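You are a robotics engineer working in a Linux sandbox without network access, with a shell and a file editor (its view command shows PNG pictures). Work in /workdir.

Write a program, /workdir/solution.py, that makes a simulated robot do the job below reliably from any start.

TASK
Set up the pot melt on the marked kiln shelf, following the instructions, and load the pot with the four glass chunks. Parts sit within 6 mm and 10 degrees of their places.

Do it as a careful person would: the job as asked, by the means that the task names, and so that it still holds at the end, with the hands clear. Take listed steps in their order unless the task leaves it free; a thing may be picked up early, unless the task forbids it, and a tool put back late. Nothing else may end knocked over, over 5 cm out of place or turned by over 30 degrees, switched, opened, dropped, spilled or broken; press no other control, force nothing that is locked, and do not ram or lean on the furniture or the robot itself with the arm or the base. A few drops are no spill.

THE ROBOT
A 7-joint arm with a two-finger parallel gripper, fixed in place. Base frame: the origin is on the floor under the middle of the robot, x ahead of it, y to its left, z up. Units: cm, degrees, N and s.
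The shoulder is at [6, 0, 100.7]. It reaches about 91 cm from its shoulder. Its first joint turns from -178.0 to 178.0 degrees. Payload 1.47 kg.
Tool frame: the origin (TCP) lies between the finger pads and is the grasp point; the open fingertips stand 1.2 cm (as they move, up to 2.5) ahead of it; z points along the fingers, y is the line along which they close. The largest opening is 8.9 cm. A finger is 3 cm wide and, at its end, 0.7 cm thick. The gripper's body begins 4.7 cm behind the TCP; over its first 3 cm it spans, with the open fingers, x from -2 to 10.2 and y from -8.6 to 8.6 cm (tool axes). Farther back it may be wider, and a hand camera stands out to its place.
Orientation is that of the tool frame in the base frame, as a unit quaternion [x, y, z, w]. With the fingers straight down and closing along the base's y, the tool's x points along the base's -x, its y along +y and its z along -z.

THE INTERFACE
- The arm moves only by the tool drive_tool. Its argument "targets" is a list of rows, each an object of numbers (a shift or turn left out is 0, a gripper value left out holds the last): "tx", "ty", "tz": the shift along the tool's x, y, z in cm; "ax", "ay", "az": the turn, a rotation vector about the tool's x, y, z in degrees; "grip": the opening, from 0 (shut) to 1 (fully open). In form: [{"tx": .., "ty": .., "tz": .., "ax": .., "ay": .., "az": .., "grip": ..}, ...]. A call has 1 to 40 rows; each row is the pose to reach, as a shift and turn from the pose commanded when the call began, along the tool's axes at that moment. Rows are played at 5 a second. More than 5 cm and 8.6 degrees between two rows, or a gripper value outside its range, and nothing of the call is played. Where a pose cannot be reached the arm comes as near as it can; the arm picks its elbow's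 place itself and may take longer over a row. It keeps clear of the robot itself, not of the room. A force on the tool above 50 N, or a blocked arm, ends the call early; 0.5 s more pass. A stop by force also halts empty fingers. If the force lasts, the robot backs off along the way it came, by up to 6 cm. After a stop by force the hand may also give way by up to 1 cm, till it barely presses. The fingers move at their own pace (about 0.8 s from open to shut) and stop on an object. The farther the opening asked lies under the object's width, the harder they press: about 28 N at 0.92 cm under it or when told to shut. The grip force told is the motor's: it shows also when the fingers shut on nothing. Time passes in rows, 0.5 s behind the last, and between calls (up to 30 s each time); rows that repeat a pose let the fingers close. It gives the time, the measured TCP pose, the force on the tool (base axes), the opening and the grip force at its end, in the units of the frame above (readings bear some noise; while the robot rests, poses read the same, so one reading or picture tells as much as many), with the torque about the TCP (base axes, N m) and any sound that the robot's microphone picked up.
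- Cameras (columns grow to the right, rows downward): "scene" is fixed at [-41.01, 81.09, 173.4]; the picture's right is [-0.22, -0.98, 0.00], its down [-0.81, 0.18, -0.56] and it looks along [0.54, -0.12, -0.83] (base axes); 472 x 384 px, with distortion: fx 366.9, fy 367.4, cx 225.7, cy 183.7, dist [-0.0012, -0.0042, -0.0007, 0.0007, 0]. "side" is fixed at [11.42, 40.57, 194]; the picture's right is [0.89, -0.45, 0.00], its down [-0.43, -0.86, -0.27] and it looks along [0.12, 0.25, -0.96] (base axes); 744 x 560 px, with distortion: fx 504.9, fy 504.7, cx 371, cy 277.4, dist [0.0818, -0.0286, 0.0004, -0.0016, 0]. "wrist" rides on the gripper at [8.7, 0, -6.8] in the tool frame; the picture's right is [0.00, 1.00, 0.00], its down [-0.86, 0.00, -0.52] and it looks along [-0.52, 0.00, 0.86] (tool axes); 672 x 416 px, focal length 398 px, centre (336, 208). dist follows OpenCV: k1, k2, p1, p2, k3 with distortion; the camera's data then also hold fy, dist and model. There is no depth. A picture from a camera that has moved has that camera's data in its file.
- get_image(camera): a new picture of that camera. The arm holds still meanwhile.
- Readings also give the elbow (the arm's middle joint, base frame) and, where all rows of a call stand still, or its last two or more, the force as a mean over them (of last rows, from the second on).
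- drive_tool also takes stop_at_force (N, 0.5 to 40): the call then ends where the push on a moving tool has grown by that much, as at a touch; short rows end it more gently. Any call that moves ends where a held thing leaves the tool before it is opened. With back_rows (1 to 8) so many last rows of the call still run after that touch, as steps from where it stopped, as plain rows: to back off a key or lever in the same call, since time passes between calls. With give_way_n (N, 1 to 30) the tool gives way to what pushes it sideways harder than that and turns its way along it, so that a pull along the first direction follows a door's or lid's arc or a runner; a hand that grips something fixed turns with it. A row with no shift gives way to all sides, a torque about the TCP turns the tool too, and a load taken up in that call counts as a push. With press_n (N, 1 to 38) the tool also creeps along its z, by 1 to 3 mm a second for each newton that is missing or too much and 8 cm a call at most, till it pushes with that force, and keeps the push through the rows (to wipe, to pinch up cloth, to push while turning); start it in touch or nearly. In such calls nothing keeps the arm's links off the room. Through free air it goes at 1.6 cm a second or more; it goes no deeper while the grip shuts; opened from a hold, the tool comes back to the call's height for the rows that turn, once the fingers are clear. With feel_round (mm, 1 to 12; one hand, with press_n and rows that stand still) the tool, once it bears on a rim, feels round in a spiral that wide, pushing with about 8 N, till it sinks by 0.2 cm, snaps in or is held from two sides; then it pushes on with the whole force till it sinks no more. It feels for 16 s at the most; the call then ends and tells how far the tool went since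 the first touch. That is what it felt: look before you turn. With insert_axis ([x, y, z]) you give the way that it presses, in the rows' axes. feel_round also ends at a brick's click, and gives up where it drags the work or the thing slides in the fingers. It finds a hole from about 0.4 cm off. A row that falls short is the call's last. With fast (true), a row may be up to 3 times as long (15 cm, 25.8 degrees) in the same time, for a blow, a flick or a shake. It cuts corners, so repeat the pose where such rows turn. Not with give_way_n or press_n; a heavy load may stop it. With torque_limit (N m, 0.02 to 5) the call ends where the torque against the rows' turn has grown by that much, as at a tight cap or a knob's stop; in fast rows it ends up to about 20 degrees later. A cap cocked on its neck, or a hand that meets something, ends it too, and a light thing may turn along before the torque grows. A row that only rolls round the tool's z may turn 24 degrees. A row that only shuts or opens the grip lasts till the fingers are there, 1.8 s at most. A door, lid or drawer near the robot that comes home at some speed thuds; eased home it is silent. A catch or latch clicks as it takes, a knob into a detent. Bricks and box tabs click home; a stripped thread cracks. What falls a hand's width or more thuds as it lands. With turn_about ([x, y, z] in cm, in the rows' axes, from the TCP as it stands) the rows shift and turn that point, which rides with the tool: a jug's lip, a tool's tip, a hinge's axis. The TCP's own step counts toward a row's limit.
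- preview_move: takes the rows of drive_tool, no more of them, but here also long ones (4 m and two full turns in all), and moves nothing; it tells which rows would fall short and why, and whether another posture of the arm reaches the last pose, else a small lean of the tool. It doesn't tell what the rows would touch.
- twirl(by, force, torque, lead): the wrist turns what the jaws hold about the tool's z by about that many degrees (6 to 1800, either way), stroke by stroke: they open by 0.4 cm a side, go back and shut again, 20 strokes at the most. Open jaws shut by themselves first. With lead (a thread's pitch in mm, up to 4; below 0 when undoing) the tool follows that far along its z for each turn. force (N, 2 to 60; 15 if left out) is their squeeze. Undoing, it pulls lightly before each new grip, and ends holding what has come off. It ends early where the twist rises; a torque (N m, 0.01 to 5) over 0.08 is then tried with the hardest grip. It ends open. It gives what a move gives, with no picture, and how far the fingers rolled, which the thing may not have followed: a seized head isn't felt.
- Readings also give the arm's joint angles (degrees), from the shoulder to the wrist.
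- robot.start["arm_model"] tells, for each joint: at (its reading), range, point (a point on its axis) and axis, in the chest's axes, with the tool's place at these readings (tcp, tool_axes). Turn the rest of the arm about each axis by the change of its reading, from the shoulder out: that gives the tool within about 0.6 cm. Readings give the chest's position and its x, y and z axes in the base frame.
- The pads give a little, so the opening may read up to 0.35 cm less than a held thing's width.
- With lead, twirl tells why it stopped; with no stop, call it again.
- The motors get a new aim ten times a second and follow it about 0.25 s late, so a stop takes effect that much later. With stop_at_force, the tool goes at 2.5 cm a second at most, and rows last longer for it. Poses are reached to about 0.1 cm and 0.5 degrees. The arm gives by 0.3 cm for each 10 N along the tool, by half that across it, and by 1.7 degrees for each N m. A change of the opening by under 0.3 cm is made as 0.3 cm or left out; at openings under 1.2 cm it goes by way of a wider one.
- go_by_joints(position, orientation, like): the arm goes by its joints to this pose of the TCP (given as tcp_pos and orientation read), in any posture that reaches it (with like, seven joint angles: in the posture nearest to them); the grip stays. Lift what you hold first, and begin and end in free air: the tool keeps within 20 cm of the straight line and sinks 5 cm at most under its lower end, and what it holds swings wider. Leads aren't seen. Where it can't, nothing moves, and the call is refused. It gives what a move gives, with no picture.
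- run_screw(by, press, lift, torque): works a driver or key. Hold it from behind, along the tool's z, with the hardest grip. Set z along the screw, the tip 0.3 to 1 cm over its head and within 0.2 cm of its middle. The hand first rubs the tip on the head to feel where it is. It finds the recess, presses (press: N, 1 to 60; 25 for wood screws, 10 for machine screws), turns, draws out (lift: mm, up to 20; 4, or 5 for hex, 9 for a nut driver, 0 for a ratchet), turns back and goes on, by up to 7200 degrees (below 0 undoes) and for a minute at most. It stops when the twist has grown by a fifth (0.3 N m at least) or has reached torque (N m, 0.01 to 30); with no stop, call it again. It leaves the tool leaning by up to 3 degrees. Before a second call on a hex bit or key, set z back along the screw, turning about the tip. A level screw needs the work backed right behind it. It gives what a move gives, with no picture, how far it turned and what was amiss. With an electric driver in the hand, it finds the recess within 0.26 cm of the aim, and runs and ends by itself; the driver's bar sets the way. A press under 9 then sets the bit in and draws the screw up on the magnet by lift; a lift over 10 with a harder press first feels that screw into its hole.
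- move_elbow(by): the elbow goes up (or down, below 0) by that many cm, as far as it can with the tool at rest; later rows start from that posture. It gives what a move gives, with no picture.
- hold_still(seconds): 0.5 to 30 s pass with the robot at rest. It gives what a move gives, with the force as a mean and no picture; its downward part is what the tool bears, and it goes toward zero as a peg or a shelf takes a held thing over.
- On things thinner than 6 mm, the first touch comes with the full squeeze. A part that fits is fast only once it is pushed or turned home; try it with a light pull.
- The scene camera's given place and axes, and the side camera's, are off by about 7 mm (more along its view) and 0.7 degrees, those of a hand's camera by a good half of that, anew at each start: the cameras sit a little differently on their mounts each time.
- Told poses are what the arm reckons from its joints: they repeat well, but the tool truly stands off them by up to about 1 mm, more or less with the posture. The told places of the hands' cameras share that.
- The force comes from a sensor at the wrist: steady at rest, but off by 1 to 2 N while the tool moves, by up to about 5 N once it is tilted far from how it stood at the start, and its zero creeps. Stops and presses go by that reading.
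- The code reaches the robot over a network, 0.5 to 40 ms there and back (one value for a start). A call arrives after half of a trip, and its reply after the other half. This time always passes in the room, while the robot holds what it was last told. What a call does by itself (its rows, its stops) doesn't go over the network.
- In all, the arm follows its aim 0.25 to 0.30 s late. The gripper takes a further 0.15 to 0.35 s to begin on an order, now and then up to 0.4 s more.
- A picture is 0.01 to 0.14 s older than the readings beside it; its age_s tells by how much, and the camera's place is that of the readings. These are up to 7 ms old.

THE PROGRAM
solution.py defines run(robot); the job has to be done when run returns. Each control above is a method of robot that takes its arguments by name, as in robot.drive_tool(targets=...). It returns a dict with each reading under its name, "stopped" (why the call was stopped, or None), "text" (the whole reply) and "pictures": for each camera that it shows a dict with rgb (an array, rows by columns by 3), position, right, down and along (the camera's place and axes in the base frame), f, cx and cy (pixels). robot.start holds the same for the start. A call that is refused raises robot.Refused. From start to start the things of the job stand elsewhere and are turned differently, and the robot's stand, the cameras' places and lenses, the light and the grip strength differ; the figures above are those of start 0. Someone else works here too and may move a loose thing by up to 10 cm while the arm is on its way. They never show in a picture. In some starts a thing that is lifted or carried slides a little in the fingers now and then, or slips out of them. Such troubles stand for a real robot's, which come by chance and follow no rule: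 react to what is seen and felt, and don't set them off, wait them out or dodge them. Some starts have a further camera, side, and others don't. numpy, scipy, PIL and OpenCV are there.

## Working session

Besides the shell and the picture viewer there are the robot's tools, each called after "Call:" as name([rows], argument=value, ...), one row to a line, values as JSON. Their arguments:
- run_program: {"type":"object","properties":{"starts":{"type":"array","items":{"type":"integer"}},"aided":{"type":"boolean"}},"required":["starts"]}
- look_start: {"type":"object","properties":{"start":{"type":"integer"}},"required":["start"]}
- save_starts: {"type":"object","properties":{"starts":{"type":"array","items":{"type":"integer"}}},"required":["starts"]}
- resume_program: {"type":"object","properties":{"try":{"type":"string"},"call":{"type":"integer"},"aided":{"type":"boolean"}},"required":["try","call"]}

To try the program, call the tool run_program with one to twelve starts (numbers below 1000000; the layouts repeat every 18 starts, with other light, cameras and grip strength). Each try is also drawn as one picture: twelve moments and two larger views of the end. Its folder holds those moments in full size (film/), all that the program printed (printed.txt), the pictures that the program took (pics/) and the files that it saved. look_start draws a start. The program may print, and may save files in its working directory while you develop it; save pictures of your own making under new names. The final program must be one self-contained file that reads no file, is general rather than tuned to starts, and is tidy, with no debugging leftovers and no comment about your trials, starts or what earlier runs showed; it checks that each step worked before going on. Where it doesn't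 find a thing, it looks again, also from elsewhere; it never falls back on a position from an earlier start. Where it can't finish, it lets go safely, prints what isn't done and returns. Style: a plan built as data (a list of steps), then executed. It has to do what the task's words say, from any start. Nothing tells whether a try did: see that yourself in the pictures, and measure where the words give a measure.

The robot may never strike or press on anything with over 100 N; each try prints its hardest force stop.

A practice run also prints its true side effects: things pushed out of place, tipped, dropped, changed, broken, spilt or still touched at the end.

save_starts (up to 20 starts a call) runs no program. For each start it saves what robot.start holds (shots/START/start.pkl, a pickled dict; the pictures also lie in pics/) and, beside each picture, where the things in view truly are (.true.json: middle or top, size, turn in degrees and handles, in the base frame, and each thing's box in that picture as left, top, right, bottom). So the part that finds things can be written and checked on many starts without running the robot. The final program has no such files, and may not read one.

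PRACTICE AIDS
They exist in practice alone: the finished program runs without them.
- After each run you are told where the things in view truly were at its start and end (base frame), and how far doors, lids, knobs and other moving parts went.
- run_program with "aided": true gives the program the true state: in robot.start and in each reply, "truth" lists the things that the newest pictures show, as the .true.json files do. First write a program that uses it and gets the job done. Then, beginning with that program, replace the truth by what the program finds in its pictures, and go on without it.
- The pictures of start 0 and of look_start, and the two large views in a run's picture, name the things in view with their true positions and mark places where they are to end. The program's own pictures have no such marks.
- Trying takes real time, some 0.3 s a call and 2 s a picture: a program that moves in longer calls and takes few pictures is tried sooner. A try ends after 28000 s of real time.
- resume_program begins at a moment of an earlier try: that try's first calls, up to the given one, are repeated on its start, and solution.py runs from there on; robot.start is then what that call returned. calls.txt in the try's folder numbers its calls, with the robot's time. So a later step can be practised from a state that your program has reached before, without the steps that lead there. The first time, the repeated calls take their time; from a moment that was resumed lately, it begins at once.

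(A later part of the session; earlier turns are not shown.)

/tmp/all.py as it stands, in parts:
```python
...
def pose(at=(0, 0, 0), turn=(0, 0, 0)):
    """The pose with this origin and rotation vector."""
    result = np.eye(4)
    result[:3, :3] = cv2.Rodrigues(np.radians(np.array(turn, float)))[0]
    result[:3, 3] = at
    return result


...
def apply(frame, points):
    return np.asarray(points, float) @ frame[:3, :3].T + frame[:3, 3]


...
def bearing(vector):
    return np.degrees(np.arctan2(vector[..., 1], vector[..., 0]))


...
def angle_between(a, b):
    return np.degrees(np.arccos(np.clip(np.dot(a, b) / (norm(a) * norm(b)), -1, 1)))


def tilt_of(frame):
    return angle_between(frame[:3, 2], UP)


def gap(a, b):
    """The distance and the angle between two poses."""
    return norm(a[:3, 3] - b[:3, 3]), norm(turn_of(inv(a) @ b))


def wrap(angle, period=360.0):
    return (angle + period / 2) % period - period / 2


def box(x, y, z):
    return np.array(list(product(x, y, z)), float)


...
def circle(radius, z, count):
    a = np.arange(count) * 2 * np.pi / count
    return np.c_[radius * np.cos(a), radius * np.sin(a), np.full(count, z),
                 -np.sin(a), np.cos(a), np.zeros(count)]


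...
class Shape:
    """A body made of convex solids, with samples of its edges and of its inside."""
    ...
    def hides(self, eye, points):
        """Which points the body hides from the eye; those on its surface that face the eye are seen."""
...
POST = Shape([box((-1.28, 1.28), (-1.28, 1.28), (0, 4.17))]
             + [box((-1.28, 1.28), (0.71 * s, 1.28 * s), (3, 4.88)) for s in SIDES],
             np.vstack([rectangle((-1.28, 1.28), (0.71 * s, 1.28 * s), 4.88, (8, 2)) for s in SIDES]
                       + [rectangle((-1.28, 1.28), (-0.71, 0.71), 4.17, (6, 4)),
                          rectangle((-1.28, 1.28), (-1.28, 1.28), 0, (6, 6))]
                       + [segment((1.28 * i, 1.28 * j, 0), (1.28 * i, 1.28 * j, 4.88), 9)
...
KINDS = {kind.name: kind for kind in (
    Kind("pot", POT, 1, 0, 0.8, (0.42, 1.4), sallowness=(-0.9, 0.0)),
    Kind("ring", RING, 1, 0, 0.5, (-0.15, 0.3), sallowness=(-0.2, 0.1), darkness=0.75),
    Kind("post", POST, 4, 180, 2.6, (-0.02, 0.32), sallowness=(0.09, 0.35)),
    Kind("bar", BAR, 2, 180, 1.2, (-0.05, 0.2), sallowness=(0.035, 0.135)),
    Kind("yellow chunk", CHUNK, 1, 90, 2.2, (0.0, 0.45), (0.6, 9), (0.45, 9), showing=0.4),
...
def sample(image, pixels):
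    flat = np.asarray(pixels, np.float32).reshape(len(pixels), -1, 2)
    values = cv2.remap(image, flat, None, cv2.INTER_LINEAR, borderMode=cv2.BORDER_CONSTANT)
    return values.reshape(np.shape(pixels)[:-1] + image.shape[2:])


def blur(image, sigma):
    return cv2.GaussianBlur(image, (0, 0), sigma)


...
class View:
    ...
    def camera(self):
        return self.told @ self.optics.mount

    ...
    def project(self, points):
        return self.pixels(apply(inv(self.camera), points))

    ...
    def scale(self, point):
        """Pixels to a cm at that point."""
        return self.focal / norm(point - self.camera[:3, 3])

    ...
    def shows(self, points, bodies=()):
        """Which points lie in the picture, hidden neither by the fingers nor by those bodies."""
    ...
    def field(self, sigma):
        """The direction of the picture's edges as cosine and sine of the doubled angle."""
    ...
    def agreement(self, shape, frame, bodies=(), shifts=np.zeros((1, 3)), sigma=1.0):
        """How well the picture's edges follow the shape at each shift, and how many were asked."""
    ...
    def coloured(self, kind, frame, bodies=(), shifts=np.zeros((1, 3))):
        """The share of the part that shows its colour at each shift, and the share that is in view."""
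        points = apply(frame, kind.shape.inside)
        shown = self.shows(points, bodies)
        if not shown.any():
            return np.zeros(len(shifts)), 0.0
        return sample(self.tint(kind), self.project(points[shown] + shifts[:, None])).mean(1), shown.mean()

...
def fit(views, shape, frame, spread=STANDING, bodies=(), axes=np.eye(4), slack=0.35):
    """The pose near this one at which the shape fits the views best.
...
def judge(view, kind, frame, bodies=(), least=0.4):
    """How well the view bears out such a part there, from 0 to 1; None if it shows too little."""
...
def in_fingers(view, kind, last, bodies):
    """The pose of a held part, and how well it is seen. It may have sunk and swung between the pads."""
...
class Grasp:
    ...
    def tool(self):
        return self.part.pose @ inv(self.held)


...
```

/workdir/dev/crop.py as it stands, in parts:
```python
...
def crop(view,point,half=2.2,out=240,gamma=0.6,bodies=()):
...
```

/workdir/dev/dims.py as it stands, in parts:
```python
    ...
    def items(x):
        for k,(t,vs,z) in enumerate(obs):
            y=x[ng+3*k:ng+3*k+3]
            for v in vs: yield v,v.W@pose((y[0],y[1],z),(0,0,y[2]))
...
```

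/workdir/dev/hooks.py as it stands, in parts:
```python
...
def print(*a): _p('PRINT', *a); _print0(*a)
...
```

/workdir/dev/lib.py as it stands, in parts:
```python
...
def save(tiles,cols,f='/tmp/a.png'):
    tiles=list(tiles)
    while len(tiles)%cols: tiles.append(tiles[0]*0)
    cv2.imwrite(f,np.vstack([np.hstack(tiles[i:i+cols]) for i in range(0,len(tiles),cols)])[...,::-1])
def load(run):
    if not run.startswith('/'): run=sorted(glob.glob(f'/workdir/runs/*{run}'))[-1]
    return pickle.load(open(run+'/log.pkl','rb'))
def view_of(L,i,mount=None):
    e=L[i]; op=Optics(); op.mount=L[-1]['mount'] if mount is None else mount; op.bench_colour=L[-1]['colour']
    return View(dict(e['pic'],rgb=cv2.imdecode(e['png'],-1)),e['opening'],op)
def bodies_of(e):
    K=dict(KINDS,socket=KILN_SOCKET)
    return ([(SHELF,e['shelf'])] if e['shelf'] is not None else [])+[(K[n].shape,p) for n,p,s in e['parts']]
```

View /tmp/a.png

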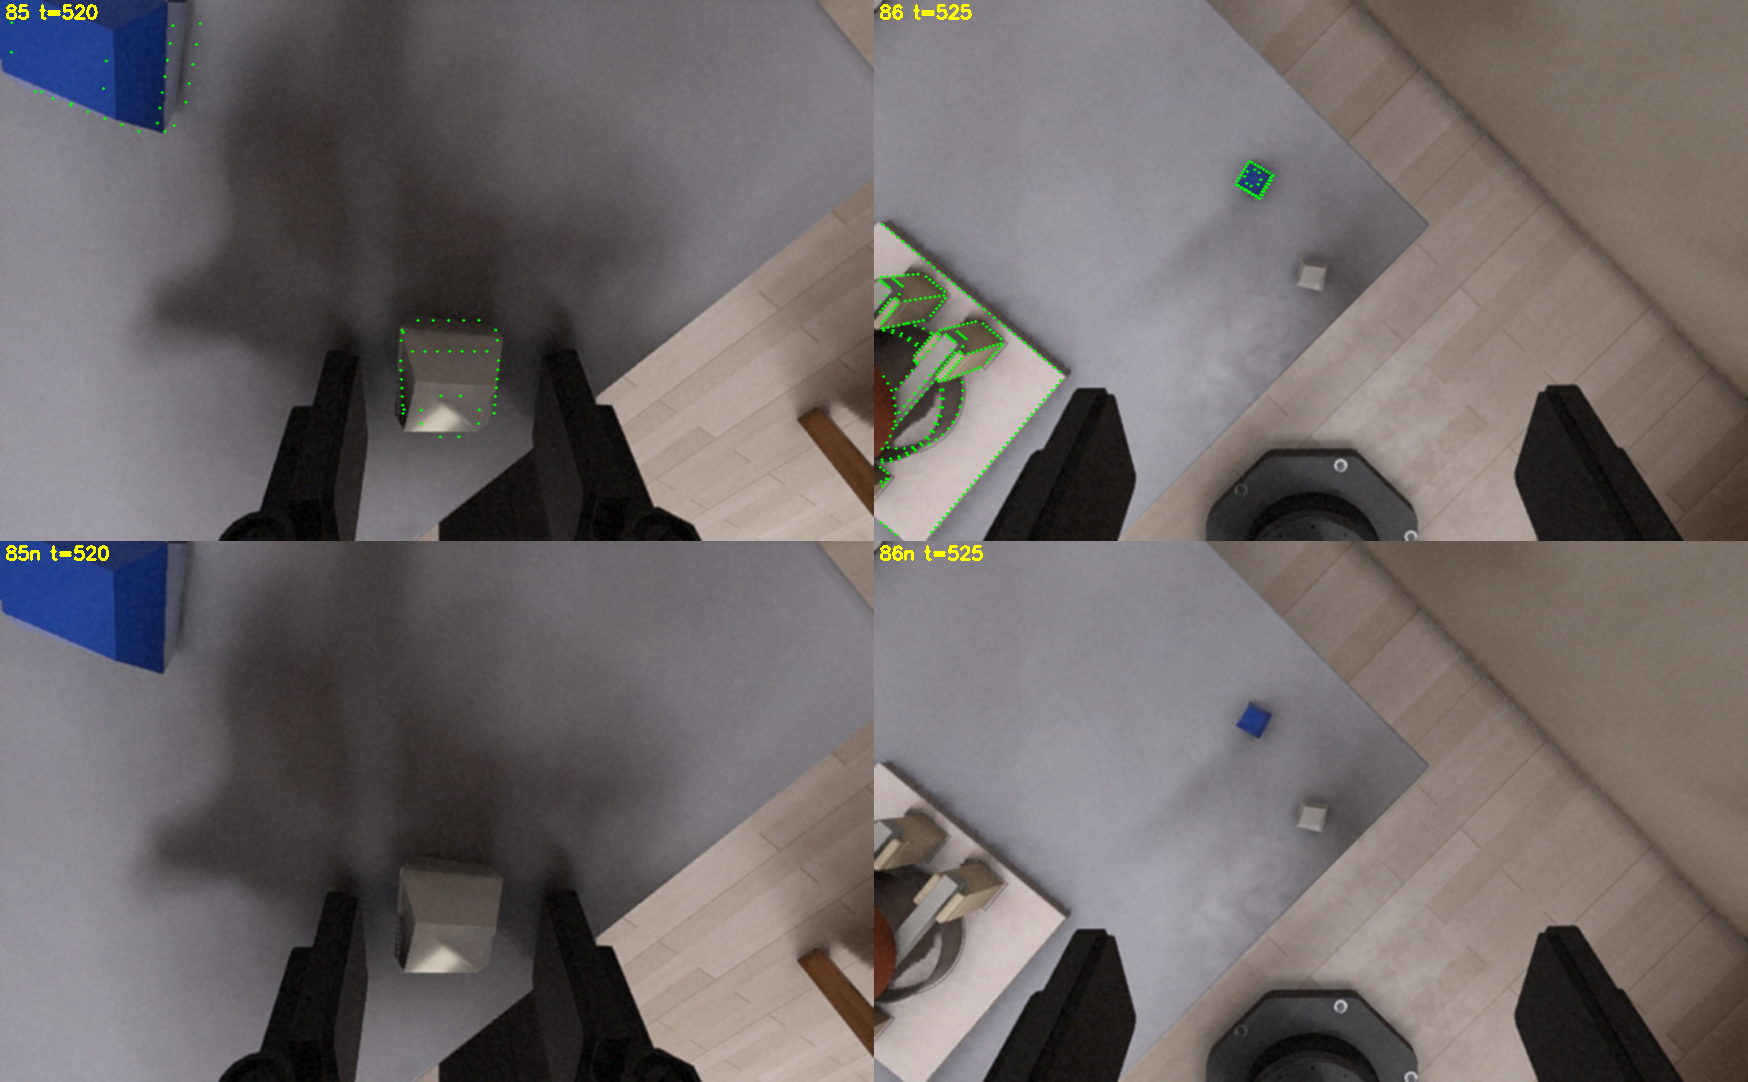

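```bash
cd /workdir && ls shots | head -50 | tr '\n' ' '; python3 - <<'E'
import json,glob,collections
d=collections.defaultdict(list)
for f in sorted(glob.glob('shots/*/pics/*scene*.true.json'))[:20]:
    T=json.load(open(f))
    T=T if isinstance(T,list) else T.get('things',T)
    for t in T:
        if 'chunk' in t['name']: d[t['name']].append(tuple(t['size']))
for k,v in d.items(): print(k,collections.Counter(v))
print(t)
E
cat dev/crop.py
```

```text
0 1 10 11 12 13 14 15 16 17 2 3 4 5 6 7 8 9 blue glass chunk Counter({(2.3, 2.2, 2.0): 18})
white glass chunk Counter({(2.2, 2.3, 1.9): 18})
green glass chunk Counter({(2.2, 2.2, 2.1): 18})
yellow glass chunk Counter({(2.2, 2.2, 1.9): 18})
{'name': 'yellow glass chunk', 'centre': [39.4, 31.2, 69.5], 'size': [2.2, 2.2, 1.9], 'yaw': -139.0, 'tilt': 0, 'foot_top_z': [68.5, 70.4], 'box': [337, 167, 347, 176]}
from lib import *
def crop(view,point,half=2.2,out=240,gamma=0.6,bodies=()):
    u=view.project(np.array([point]))[0]; h=half*view.scale(np.array(point)); k=out/(2*h)
    s=view.signal; g=s[...,0]+(s[...,2]-s[...,1])/4.5
    rgb=np.dstack([g+s[...,1]/1.5,g,g-s[...,2]/1.5]).clip(0,255)
    M=np.array([[k,0,out/2-k*u[0]],[0,k,out/2-k*u[1]]])
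    im=cv2.warpAffine((255*(rgb/255)**gamma).astype(np.uint8),M,(out,out),flags=cv2.INTER_CUBIC)
    for i,(shape,frame) in enumerate(bodies):
        e=view.edges_of(shape,frame,[])
        for p in view.project(apply(frame,e[:,:3])): cv2.circle(im,tuple(np.round((M@np.r_[p,1])*8).astype(int)),9,(255,0,255),-1,cv2.LINE_AA,3)
    return im
if __name__=='__main__':
    tiles=[]
    for run in ['010_start7','010_start8','009_start5','009_start4']:
        L=load(run)
        for col in ('yellow','green','white','blue'):
            c=[]
            for i,e in enumerate(L):
                if e['held']: continue
                for t in e['truth']:
                    if col in t['name'] and t['centre'][2]<70:
                        v=View(dict(e['pic'],rgb=np.zeros((416,672,3))),e['opening'],Optics()) if 0 else None
                        d=norm(np.array(e['pic']['position'])-t['centre']); c.append((d,i,t))
            c.sort(key=lambda x:x[0]); n=0
            for d,i,t in c:
                v=view_of(L,i)
                if v.shows(apply(pose(t['centre']),box((-1.5,1.5),(-1.5,1.5),(0,)))).all() or d<15:
                    im=crop(v,t['centre'],out=180); cv2.putText(im,'%s %.0f %s'%(run[-1],d,t['size']),(2,12),0,.4,(255,0,0),1); tiles.append(im); n+=1
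                    if n==2: break
            tiles+=[np.zeros((180,180,3),np.uint8)]*(2-n)
    save(tiles,8)
```

```bash
cd /workdir && cat > dev/chunk_views.py <<'E'
from crop import *
# collects, for every chunk resting untouched on the bench, the views with its true pose
out={c:[] for c in ('yellow','green','white','blue')}
for run in sorted(glob.glob('/workdir/runs/01[456]_*')):
    L=load(run); first={}
    for i,e in enumerate(L):
        if i<6: continue
        for t in e['truth']:
            c=t['name'].split()[0]
            if 'chunk' in t['name'] and t['centre'][2]<69.6 and t['tilt']==0:
                d=norm(np.array(e['pic']['position'])-t['centre'])
                if d<24: out[c].append((run,i,d,t['centre'],t['yaw'],dict(e,truth=None),L[-1]['mount'],L[-1]['colour']))
pickle.dump(out,open('/tmp/chunks.pkl','wb'))
for c in out: print(c,len(out[c]))
tiles=[]
for c in out:
    rows=[]
    for run,i,d,cen,yaw,e,mount,colour in out[c]:
        v=view_of([dict(e,mount=mount,colour=colour)],0)
        if not v.shows(apply(pose(cen),box((-1.3,1.3),(-1.3,1.3),(-1,1)))).all(): continue
        rel=apply(inv(pose(cen,(0,0,yaw))),v.camera[:3,3]); rows.append((bearing(rel),d,v,cen,np.degrees(np.arcsin(rel[2]/norm(rel)))))
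    for a in range(-180,180,45):
        r=min(rows,key=lambda r:abs(wrap(r[0]-a))+2*r[1])
        im=crop(r[2],r[3],half=1.9,out=230,gamma=0.55); cv2.putText(im,'az%.0f el%.0f d%.0f'%(r[0],r[4],r[1]),(2,12),0,.45,(255,0,0),1); tiles.append(im)
save(tiles,8)
E
cd dev && python3 chunk_views.py
```

```text
yellow 132
green 221
white 176
blue 253
```

View /tmp/a.png

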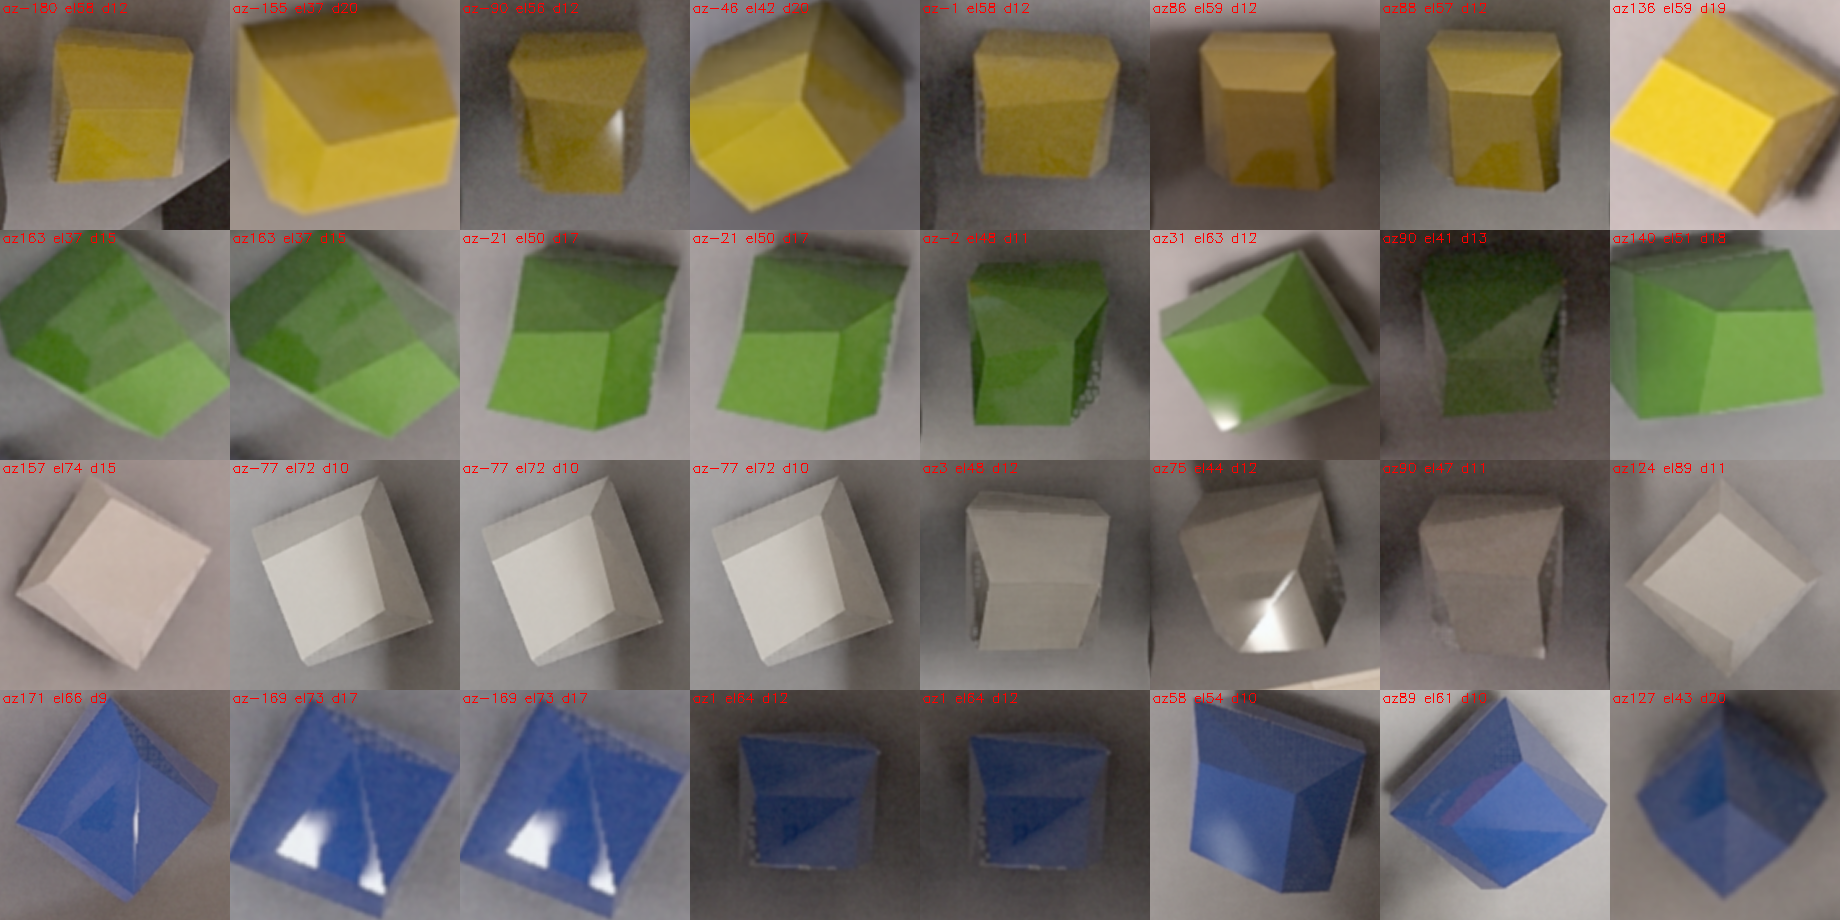

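```bash
cd /workdir && nproc && cat > dev/fit_chunks.py <<'E'
from crop import *
import sys
from scipy.ndimage import map_coordinates
c=sys.argv[1]; D=pickle.load(open('/tmp/chunks.pkl','rb'))[c]
H={'yellow':1.9,'green':2.1,'white':1.9,'blue':2.0}[c]
rows=[]
for run,i,d,cen,yaw,e,mount,colour in D:
    v=view_of([dict(e,mount=mount,colour=colour)],0)
    if not v.shows(apply(pose(cen),box((-1.3,1.3),(-1.3,1.3),(-1,1)))).all(): continue
    fr=pose((cen[0],cen[1],68.5),(0,0,yaw)); rel=apply(inv(fr),v.camera[:3,3])
    rows.append(dict(v=v,fr=fr,rel=rel,d=d,off=np.zeros(2)))
# thin out to diverse directions
keep=[]
for r in sorted(rows,key=lambda r:r['d']):
    if sum(angle_between(r['rel'],k['rel'])<12 for k in keep)<2: keep.append(r)
rows=keep[:60]; print(len(rows))
Q=[(1,1),(-1,1),(-1,-1),(1,-1)]
V=np.array([(1.1*x,1.1*y,0) for x,y in Q]+[(1.1*x,1.1*y,0.8) for x,y in Q]+[(.7*x,.7*y,H) for x,y in Q],float)
E=np.array([(k+i,k+(i+1)%4) for k in (0,4,8) for i in range(4)]+[(k+i,k+4+i) for k in (0,4) for i in range(4)])
t=np.linspace(0.1,0.9,9)
def vis(V,r):
    P=V[E[:,0],None]*(1-t[:,None])+V[E[:,1],None]*t[:,None]
    s=Shape([V]); m=P[:,4]; m=m+0.05*(m-(0,0,1))
    return ~s.hides(r['rel'],m)
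def score(V,r,sg,off=None,sel=None):
    w=r['vis'] if sel is None else r['vis']&sel
    if not w.any(): return 0
    U=r['v'].project(apply(r['fr'],V))+(r['off'] if off is None else off)
    a,b=U[E[w,0]],U[E[w,1]]; P=a[:,None]*(1-t[:,None])+b[:,None]*t[:,None]; d=b-a; l=norm(d,axis=1); nx,ny=-d[:,1]/l,d[:,0]/l
    f=sample(r['v'].field(sg),P); m=sample(r['mag'],P)
    return (((f[...,0]*(nx*nx-ny*ny)[:,None]+f[...,1]*(2*nx*ny)[:,None])*(0.5+m)).mean(1)*np.minimum(l/r['v'].scale(r['fr'][:3,3]),1.0)).sum()
for r in rows:
    v=r['v']; light=blur(v.signal[...,0],2)[...,None]+20
    g=np.sqrt(sum(((cv2.Sobel(v.signal,cv2.CV_32F,*d,scale=1/8)/light)**2).sum(2) for d in ((1,0),(0,1))))
    r['mag']=np.tanh(g/0.04).astype(np.float32)
for it,(sg,span,n) in enumerate([(3.0,.5,7),(2.0,.5,7),(2.0,.3,5),(1.5,.2,5),(1.0,.1,5),(1.0,.06,5),(1.0,.04,5)]):
    for r in rows:
        r['vis']=vis(V,r); s=r['v'].scale(r['fr'][:3,3])
        offs=box(*[np.linspace(-.16,.16,9)*s]*2,(0,))[:,:2] if it<4 else r['off']+box(*[np.linspace(-1,1,5)]*2,(0,))[:,:2]
        r['off']=max(offs,key=lambda o:score(V,r,sg,o)-20*((o/s)**2).sum())
    for k in list(range(8,12))+list(range(4,8))+list(range(4)):
        g=np.linspace(-span,span,n); small=np.linspace(-1,1,3)*min(span,.05)
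        sel=(E==k).any(1)
        for grid in ([box(g,g,(0,)),box((0,),(0,),g/2)] if k>=8 else [box((0,),(0,),g),box(small,small,(0,))] if k>=4 else [box(small,small,(0,))]):
            def tot(dv):
                W=V.copy(); W[k]+=dv; return sum(score(W,r,sg,sel=sel) for r in rows)
            V[k]+=max(grid,key=tot)
    print(c,it,np.mean([score(V,r,sg) for r in rows]),flush=True)
print(c,V.round(2).tolist()); print('mean off cm',np.mean([norm(r['off'])/r['v'].scale(r['fr'][:3,3]) for r in rows]))
np.save('/workdir/dev/chunk_%s.npy'%c,V)
tiles=[]
for a in range(-180,180,45):
    r=min(rows,key=lambda r:abs(wrap(bearing(r['rel'])-a))+2*r['d']); v=r['v']; cen=apply(r['fr'],(0,0,1))
    im=crop(v,cen,half=2.1,out=230,gamma=0.55); u=v.project(cen[None])[0]; k=230/(4.2*v.scale(cen))
    U=(v.project(apply(r['fr'],V))+r['off']-u)*k+115
    for p,q in E[vis(V,r)]:
        for s in t: cv2.circle(im,tuple(np.round((U[p]*s+U[q]*(1-s))*8).astype(int)),9,(255,0,255),-1,cv2.LINE_AA,3)
    tiles.append(im)
save(tiles,8,'/tmp/c_%s.png'%c)
E
cd dev && for c in yellow green white blue; do python3 fit_chunks.py $c > /tmp/$c.txt 2>&1 & done; wait; tail -n 3 /tmp/{yellow,green,white,blue}.txt; python3 -c "
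import cv2,numpy as np
cv2.imwrite('/tmp/a.png',np.vstack([cv2.imread('/tmp/c_%s.png'%c) for c in ('yellow','green','white','blue')]))"
```

```text
2
==> /tmp/yellow.txt <==
yellow 6 16.285631305870247
yellow [[1.05, 0.95, 0.0], [-0.91, 1.05, 0.0], [-1.0, -1.04, 0.0], [0.95, -1.0, 0.0], [1.05, 1.1, 1.08], [-1.05, 1.1, 0.85], [-1.1, -1.1, 0.8], [1.1, -1.15, 1.23], [0.58, 0.87, 1.85], [-0.65, 0.94, 1.82], [-0.58, -0.75, 1.91], [0.82, -0.93, 1.84]]
mean off cm 0.07973788703492274

==> /tmp/green.txt <==
green 6 17.066658889073064
green [[0.85, 0.95, 0.0], [-1.0, 0.95, 0.0], [-1.0, -0.9, 0.0], [1.05, -1.0, 0.0], [1.1, 1.05, 0.75], [-1.05, 1.1, 0.91], [-1.1, -1.1, 0.97], [1.05, -1.15, 0.96], [0.62, 0.73, 1.92], [-0.67, 0.92, 2.06], [-0.82, -0.55, 1.92], [0.87, -0.56, 1.84]]
mean off cm 0.0810542210483418

==> /tmp/white.txt <==
white 6 14.070406811751331
white [[1.15, 1.15, 0.0], [-0.89, 1.15, 0.0], [-1.0, -0.85, 0.0], [1.2, -1.0, 0.0], [1.15, 1.1, 0.63], [-1.1, 1.15, 1.01], [-1.1, -1.1, 1.1], [1.15, -1.15, 0.75], [0.67, 0.7, 1.73], [-0.82, 0.89, 1.75], [-0.56, -0.67, 1.9], [0.75, -0.92, 1.88]]
mean off cm 0.08126763801388419

==> /tmp/blue.txt <==
blue 6 16.1316905489445
blue [[0.9, 0.95, 0.0], [-1.0, 0.95, 0.0], [-0.95, -0.76, 0.0], [0.95, -0.86, 0.0], [1.15, 1.1, 0.83], [-1.1, 1.15, 0.97], [-1.0, -1.1, 0.73], [1.15, -1.05, 1.26], [0.7, 0.8, 1.96], [-0.53, 0.7, 1.81], [-0.66, -0.73, 1.7], [0.7, -0.74, 2.06]]
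mean off cm 0.0585641368085746
```

View /tmp/a.png

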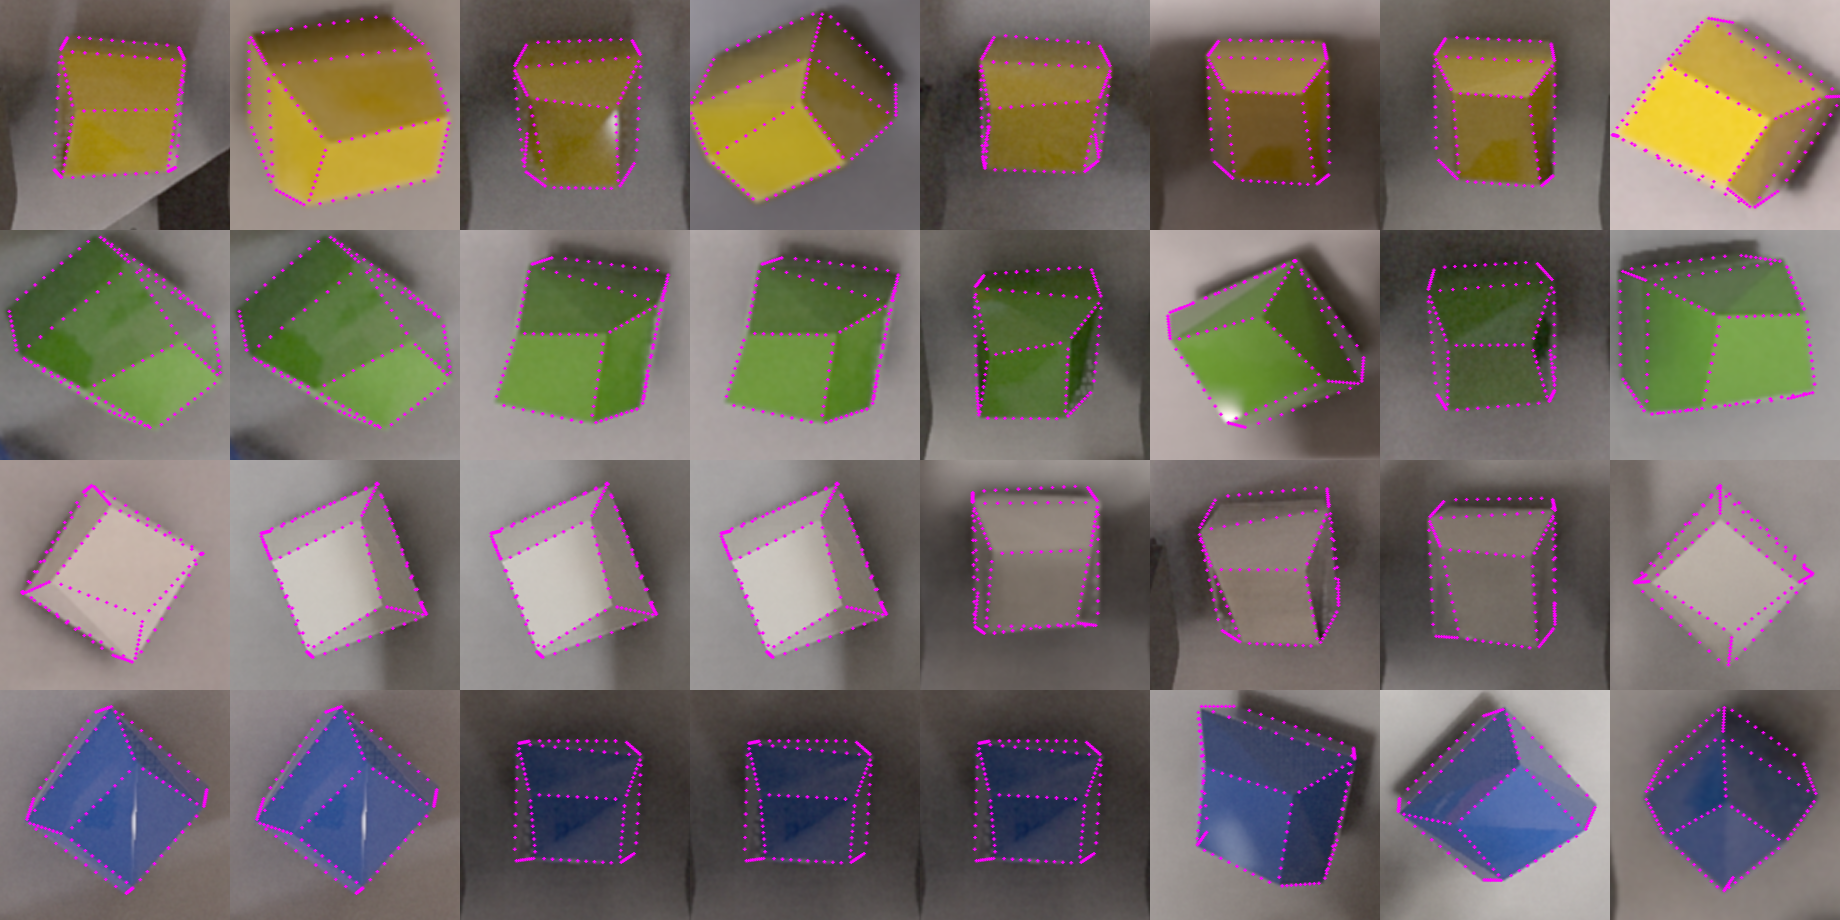

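```bash
cd /workdir/dev && sed -i 's/^V=np.array(\[(1.1\*x,1.1\*y,0)/V=np.array([(.95*x,.95*y,0)/; s/for k in list(range(8,12))+list(range(4,8))+list(range(4)):/for k in list(range(8,12))+list(range(4,8)):/; s/\[box((0,),(0,),g),box(small,small,(0,))\] if k>=4/[box((0,),(0,),g)] if k>=4/' fit_chunks.py && for c in yellow green white blue; do python3 fit_chunks.py $c > /tmp/$c.txt 2>&1 & done; wait; tail -qn 3 /tmp/{yellow,green,white,blue}.txt; python3 - <<'E'
from crop import *
L=load('016_start5'); tiles=[]
for idx,pt,nxt in (((38,39,40,41,43,44),(30.2,77.1,70.4),42),((71,72,73,74,76,77),(23.45,55.3,69.8),75)):
    for i in idx:
        v=view_of(L,i); tiles.append(crop(v,pt,half=4.5,out=300))
tiles+=[crop(view_of(L,i),apply(view_of(L,i).tool,(0,0,1.5)),half=4.5,out=300,bodies=[(POST,view_of(L,i).tool@L[j]['held'][1])] if j else []) for i,j in ((45,0),(46,0),(78,0),(78,79),(79,0),(79,79))]
save(tiles,6)
E
```

```text
yellow 6 15.824331019576034
yellow [[0.95, 0.95, 0.0], [-0.95, 0.95, 0.0], [-0.95, -0.95, 0.0], [0.95, -0.95, 0.0], [1.1, 1.1, 1.1], [-1.1, 1.1, 0.86], [-1.1, -1.1, 0.85], [1.1, -1.1, 1.3], [0.58, 0.89, 1.88], [-0.65, 0.95, 1.86], [-0.58, -0.72, 1.95], [0.82, -0.9, 1.89]]
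mean off cm 0.08465287099922437
green 6 16.834318227527863
green [[0.95, 0.95, 0.0], [-0.95, 0.95, 0.0], [-0.95, -0.95, 0.0], [0.95, -0.95, 0.0], [1.1, 1.1, 0.83], [-1.1, 1.1, 0.89], [-1.1, -1.1, 1.0], [1.1, -1.1, 1.04], [0.63, 0.73, 1.95], [-0.67, 0.92, 2.07], [-0.82, -0.53, 1.96], [0.87, -0.53, 1.89]]
mean off cm 0.08963171774388996
white 6 13.111865946781785
white [[0.95, 0.95, 0.0], [-0.95, 0.95, 0.0], [-0.95, -0.95, 0.0], [0.95, -0.95, 0.0], [1.1, 1.1, 0.63], [-1.1, 1.1, 1.0], [-1.1, -1.1, 1.1], [1.1, -1.1, 0.77], [0.65, 0.7, 1.76], [-0.85, 0.87, 1.75], [-0.56, -0.67, 1.92], [0.73, -0.95, 1.87]]
mean off cm 0.08550646290734068
blue 6 16.065649412511736
blue [[0.95, 0.95, 0.0], [-0.95, 0.95, 0.0], [-0.95, -0.95, 0.0], [0.95, -0.95, 0.0], [1.1, 1.1, 0.85], [-1.1, 1.1, 0.94], [-1.1, -1.1, 0.85], [1.1, -1.1, 1.2], [0.67, 0.77, 1.94], [-0.55, 0.7, 1.82], [-0.68, -0.75, 1.7], [0.68, -0.77, 2.03]]
mean off cm 0.05954360056816787
```

View /tmp/a.png

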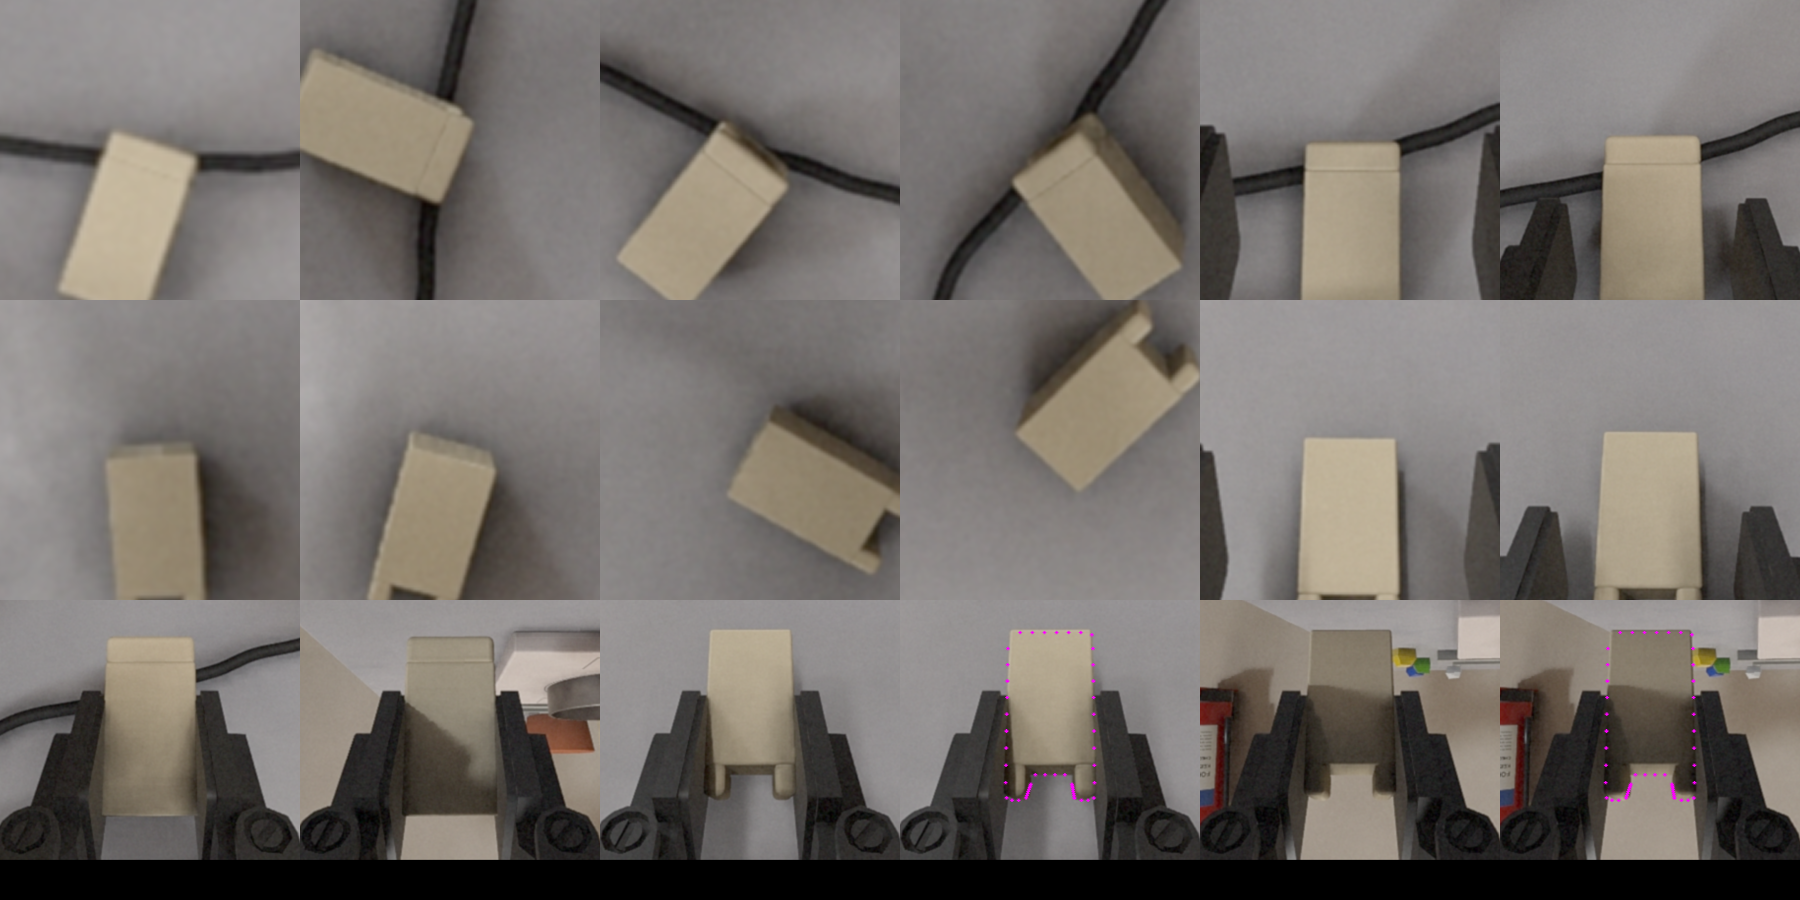

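```bash
cd /workdir/dev && python3 - <<'E'
from crop import *
L=load('016_start5'); i=78; v=view_of(L,i); last=v.tool@L[i]['held'][1]; K=KINDS['post']
B=[b for b in bodies_of(L[i]) if not (b[0] is POST and norm(b[1][:2,3]-last[:2,3])<2)]
print(last, tilt_of(last), judge(v,K,last,B,.15), v.agreement(POST,last,B), v.coloured(K,last,B))
f,s=in_fingers(v,K,last,B); print(gap(f,last),s,judge(v,K,f,B,.15))
pads = pose(apply(v.tool, (0, 0, 1.7)), (0, 0, bearing(v.tool[:3, 1]) - 90))
g=fit([v],POST,last,(0.03, 0.01, 0.1, 0.1, 0.3, 0.1),B,pads,0.2); print(gap(g,last),judge(v,K,g,B,.15))
save([crop(v,apply(v.tool,(0,0,1.5)),half=3.5,out=500,bodies=[(POST,x)]) for x in (last,g,f)],3)
E
```

```text
[[-0.002 -0.757  0.654 23.509]
 [ 0.003 -0.654 -0.757 55.192]
 [ 1.     0.     0.004 72.669]
 [ 0.     0.     0.     1.   ]] 89.78048947239202 0.30211476950840205 (array([0.302]), 85) (array([1.], dtype=float32), np.float64(1.0))
(np.float64(0.6143536857686992), np.float64(15.972390496788815)) 0.7315202107130887 0.7315202107130887
(np.float64(0.08552975369462981), np.float64(0.06853753144174177)) 0.4138708719170709
```

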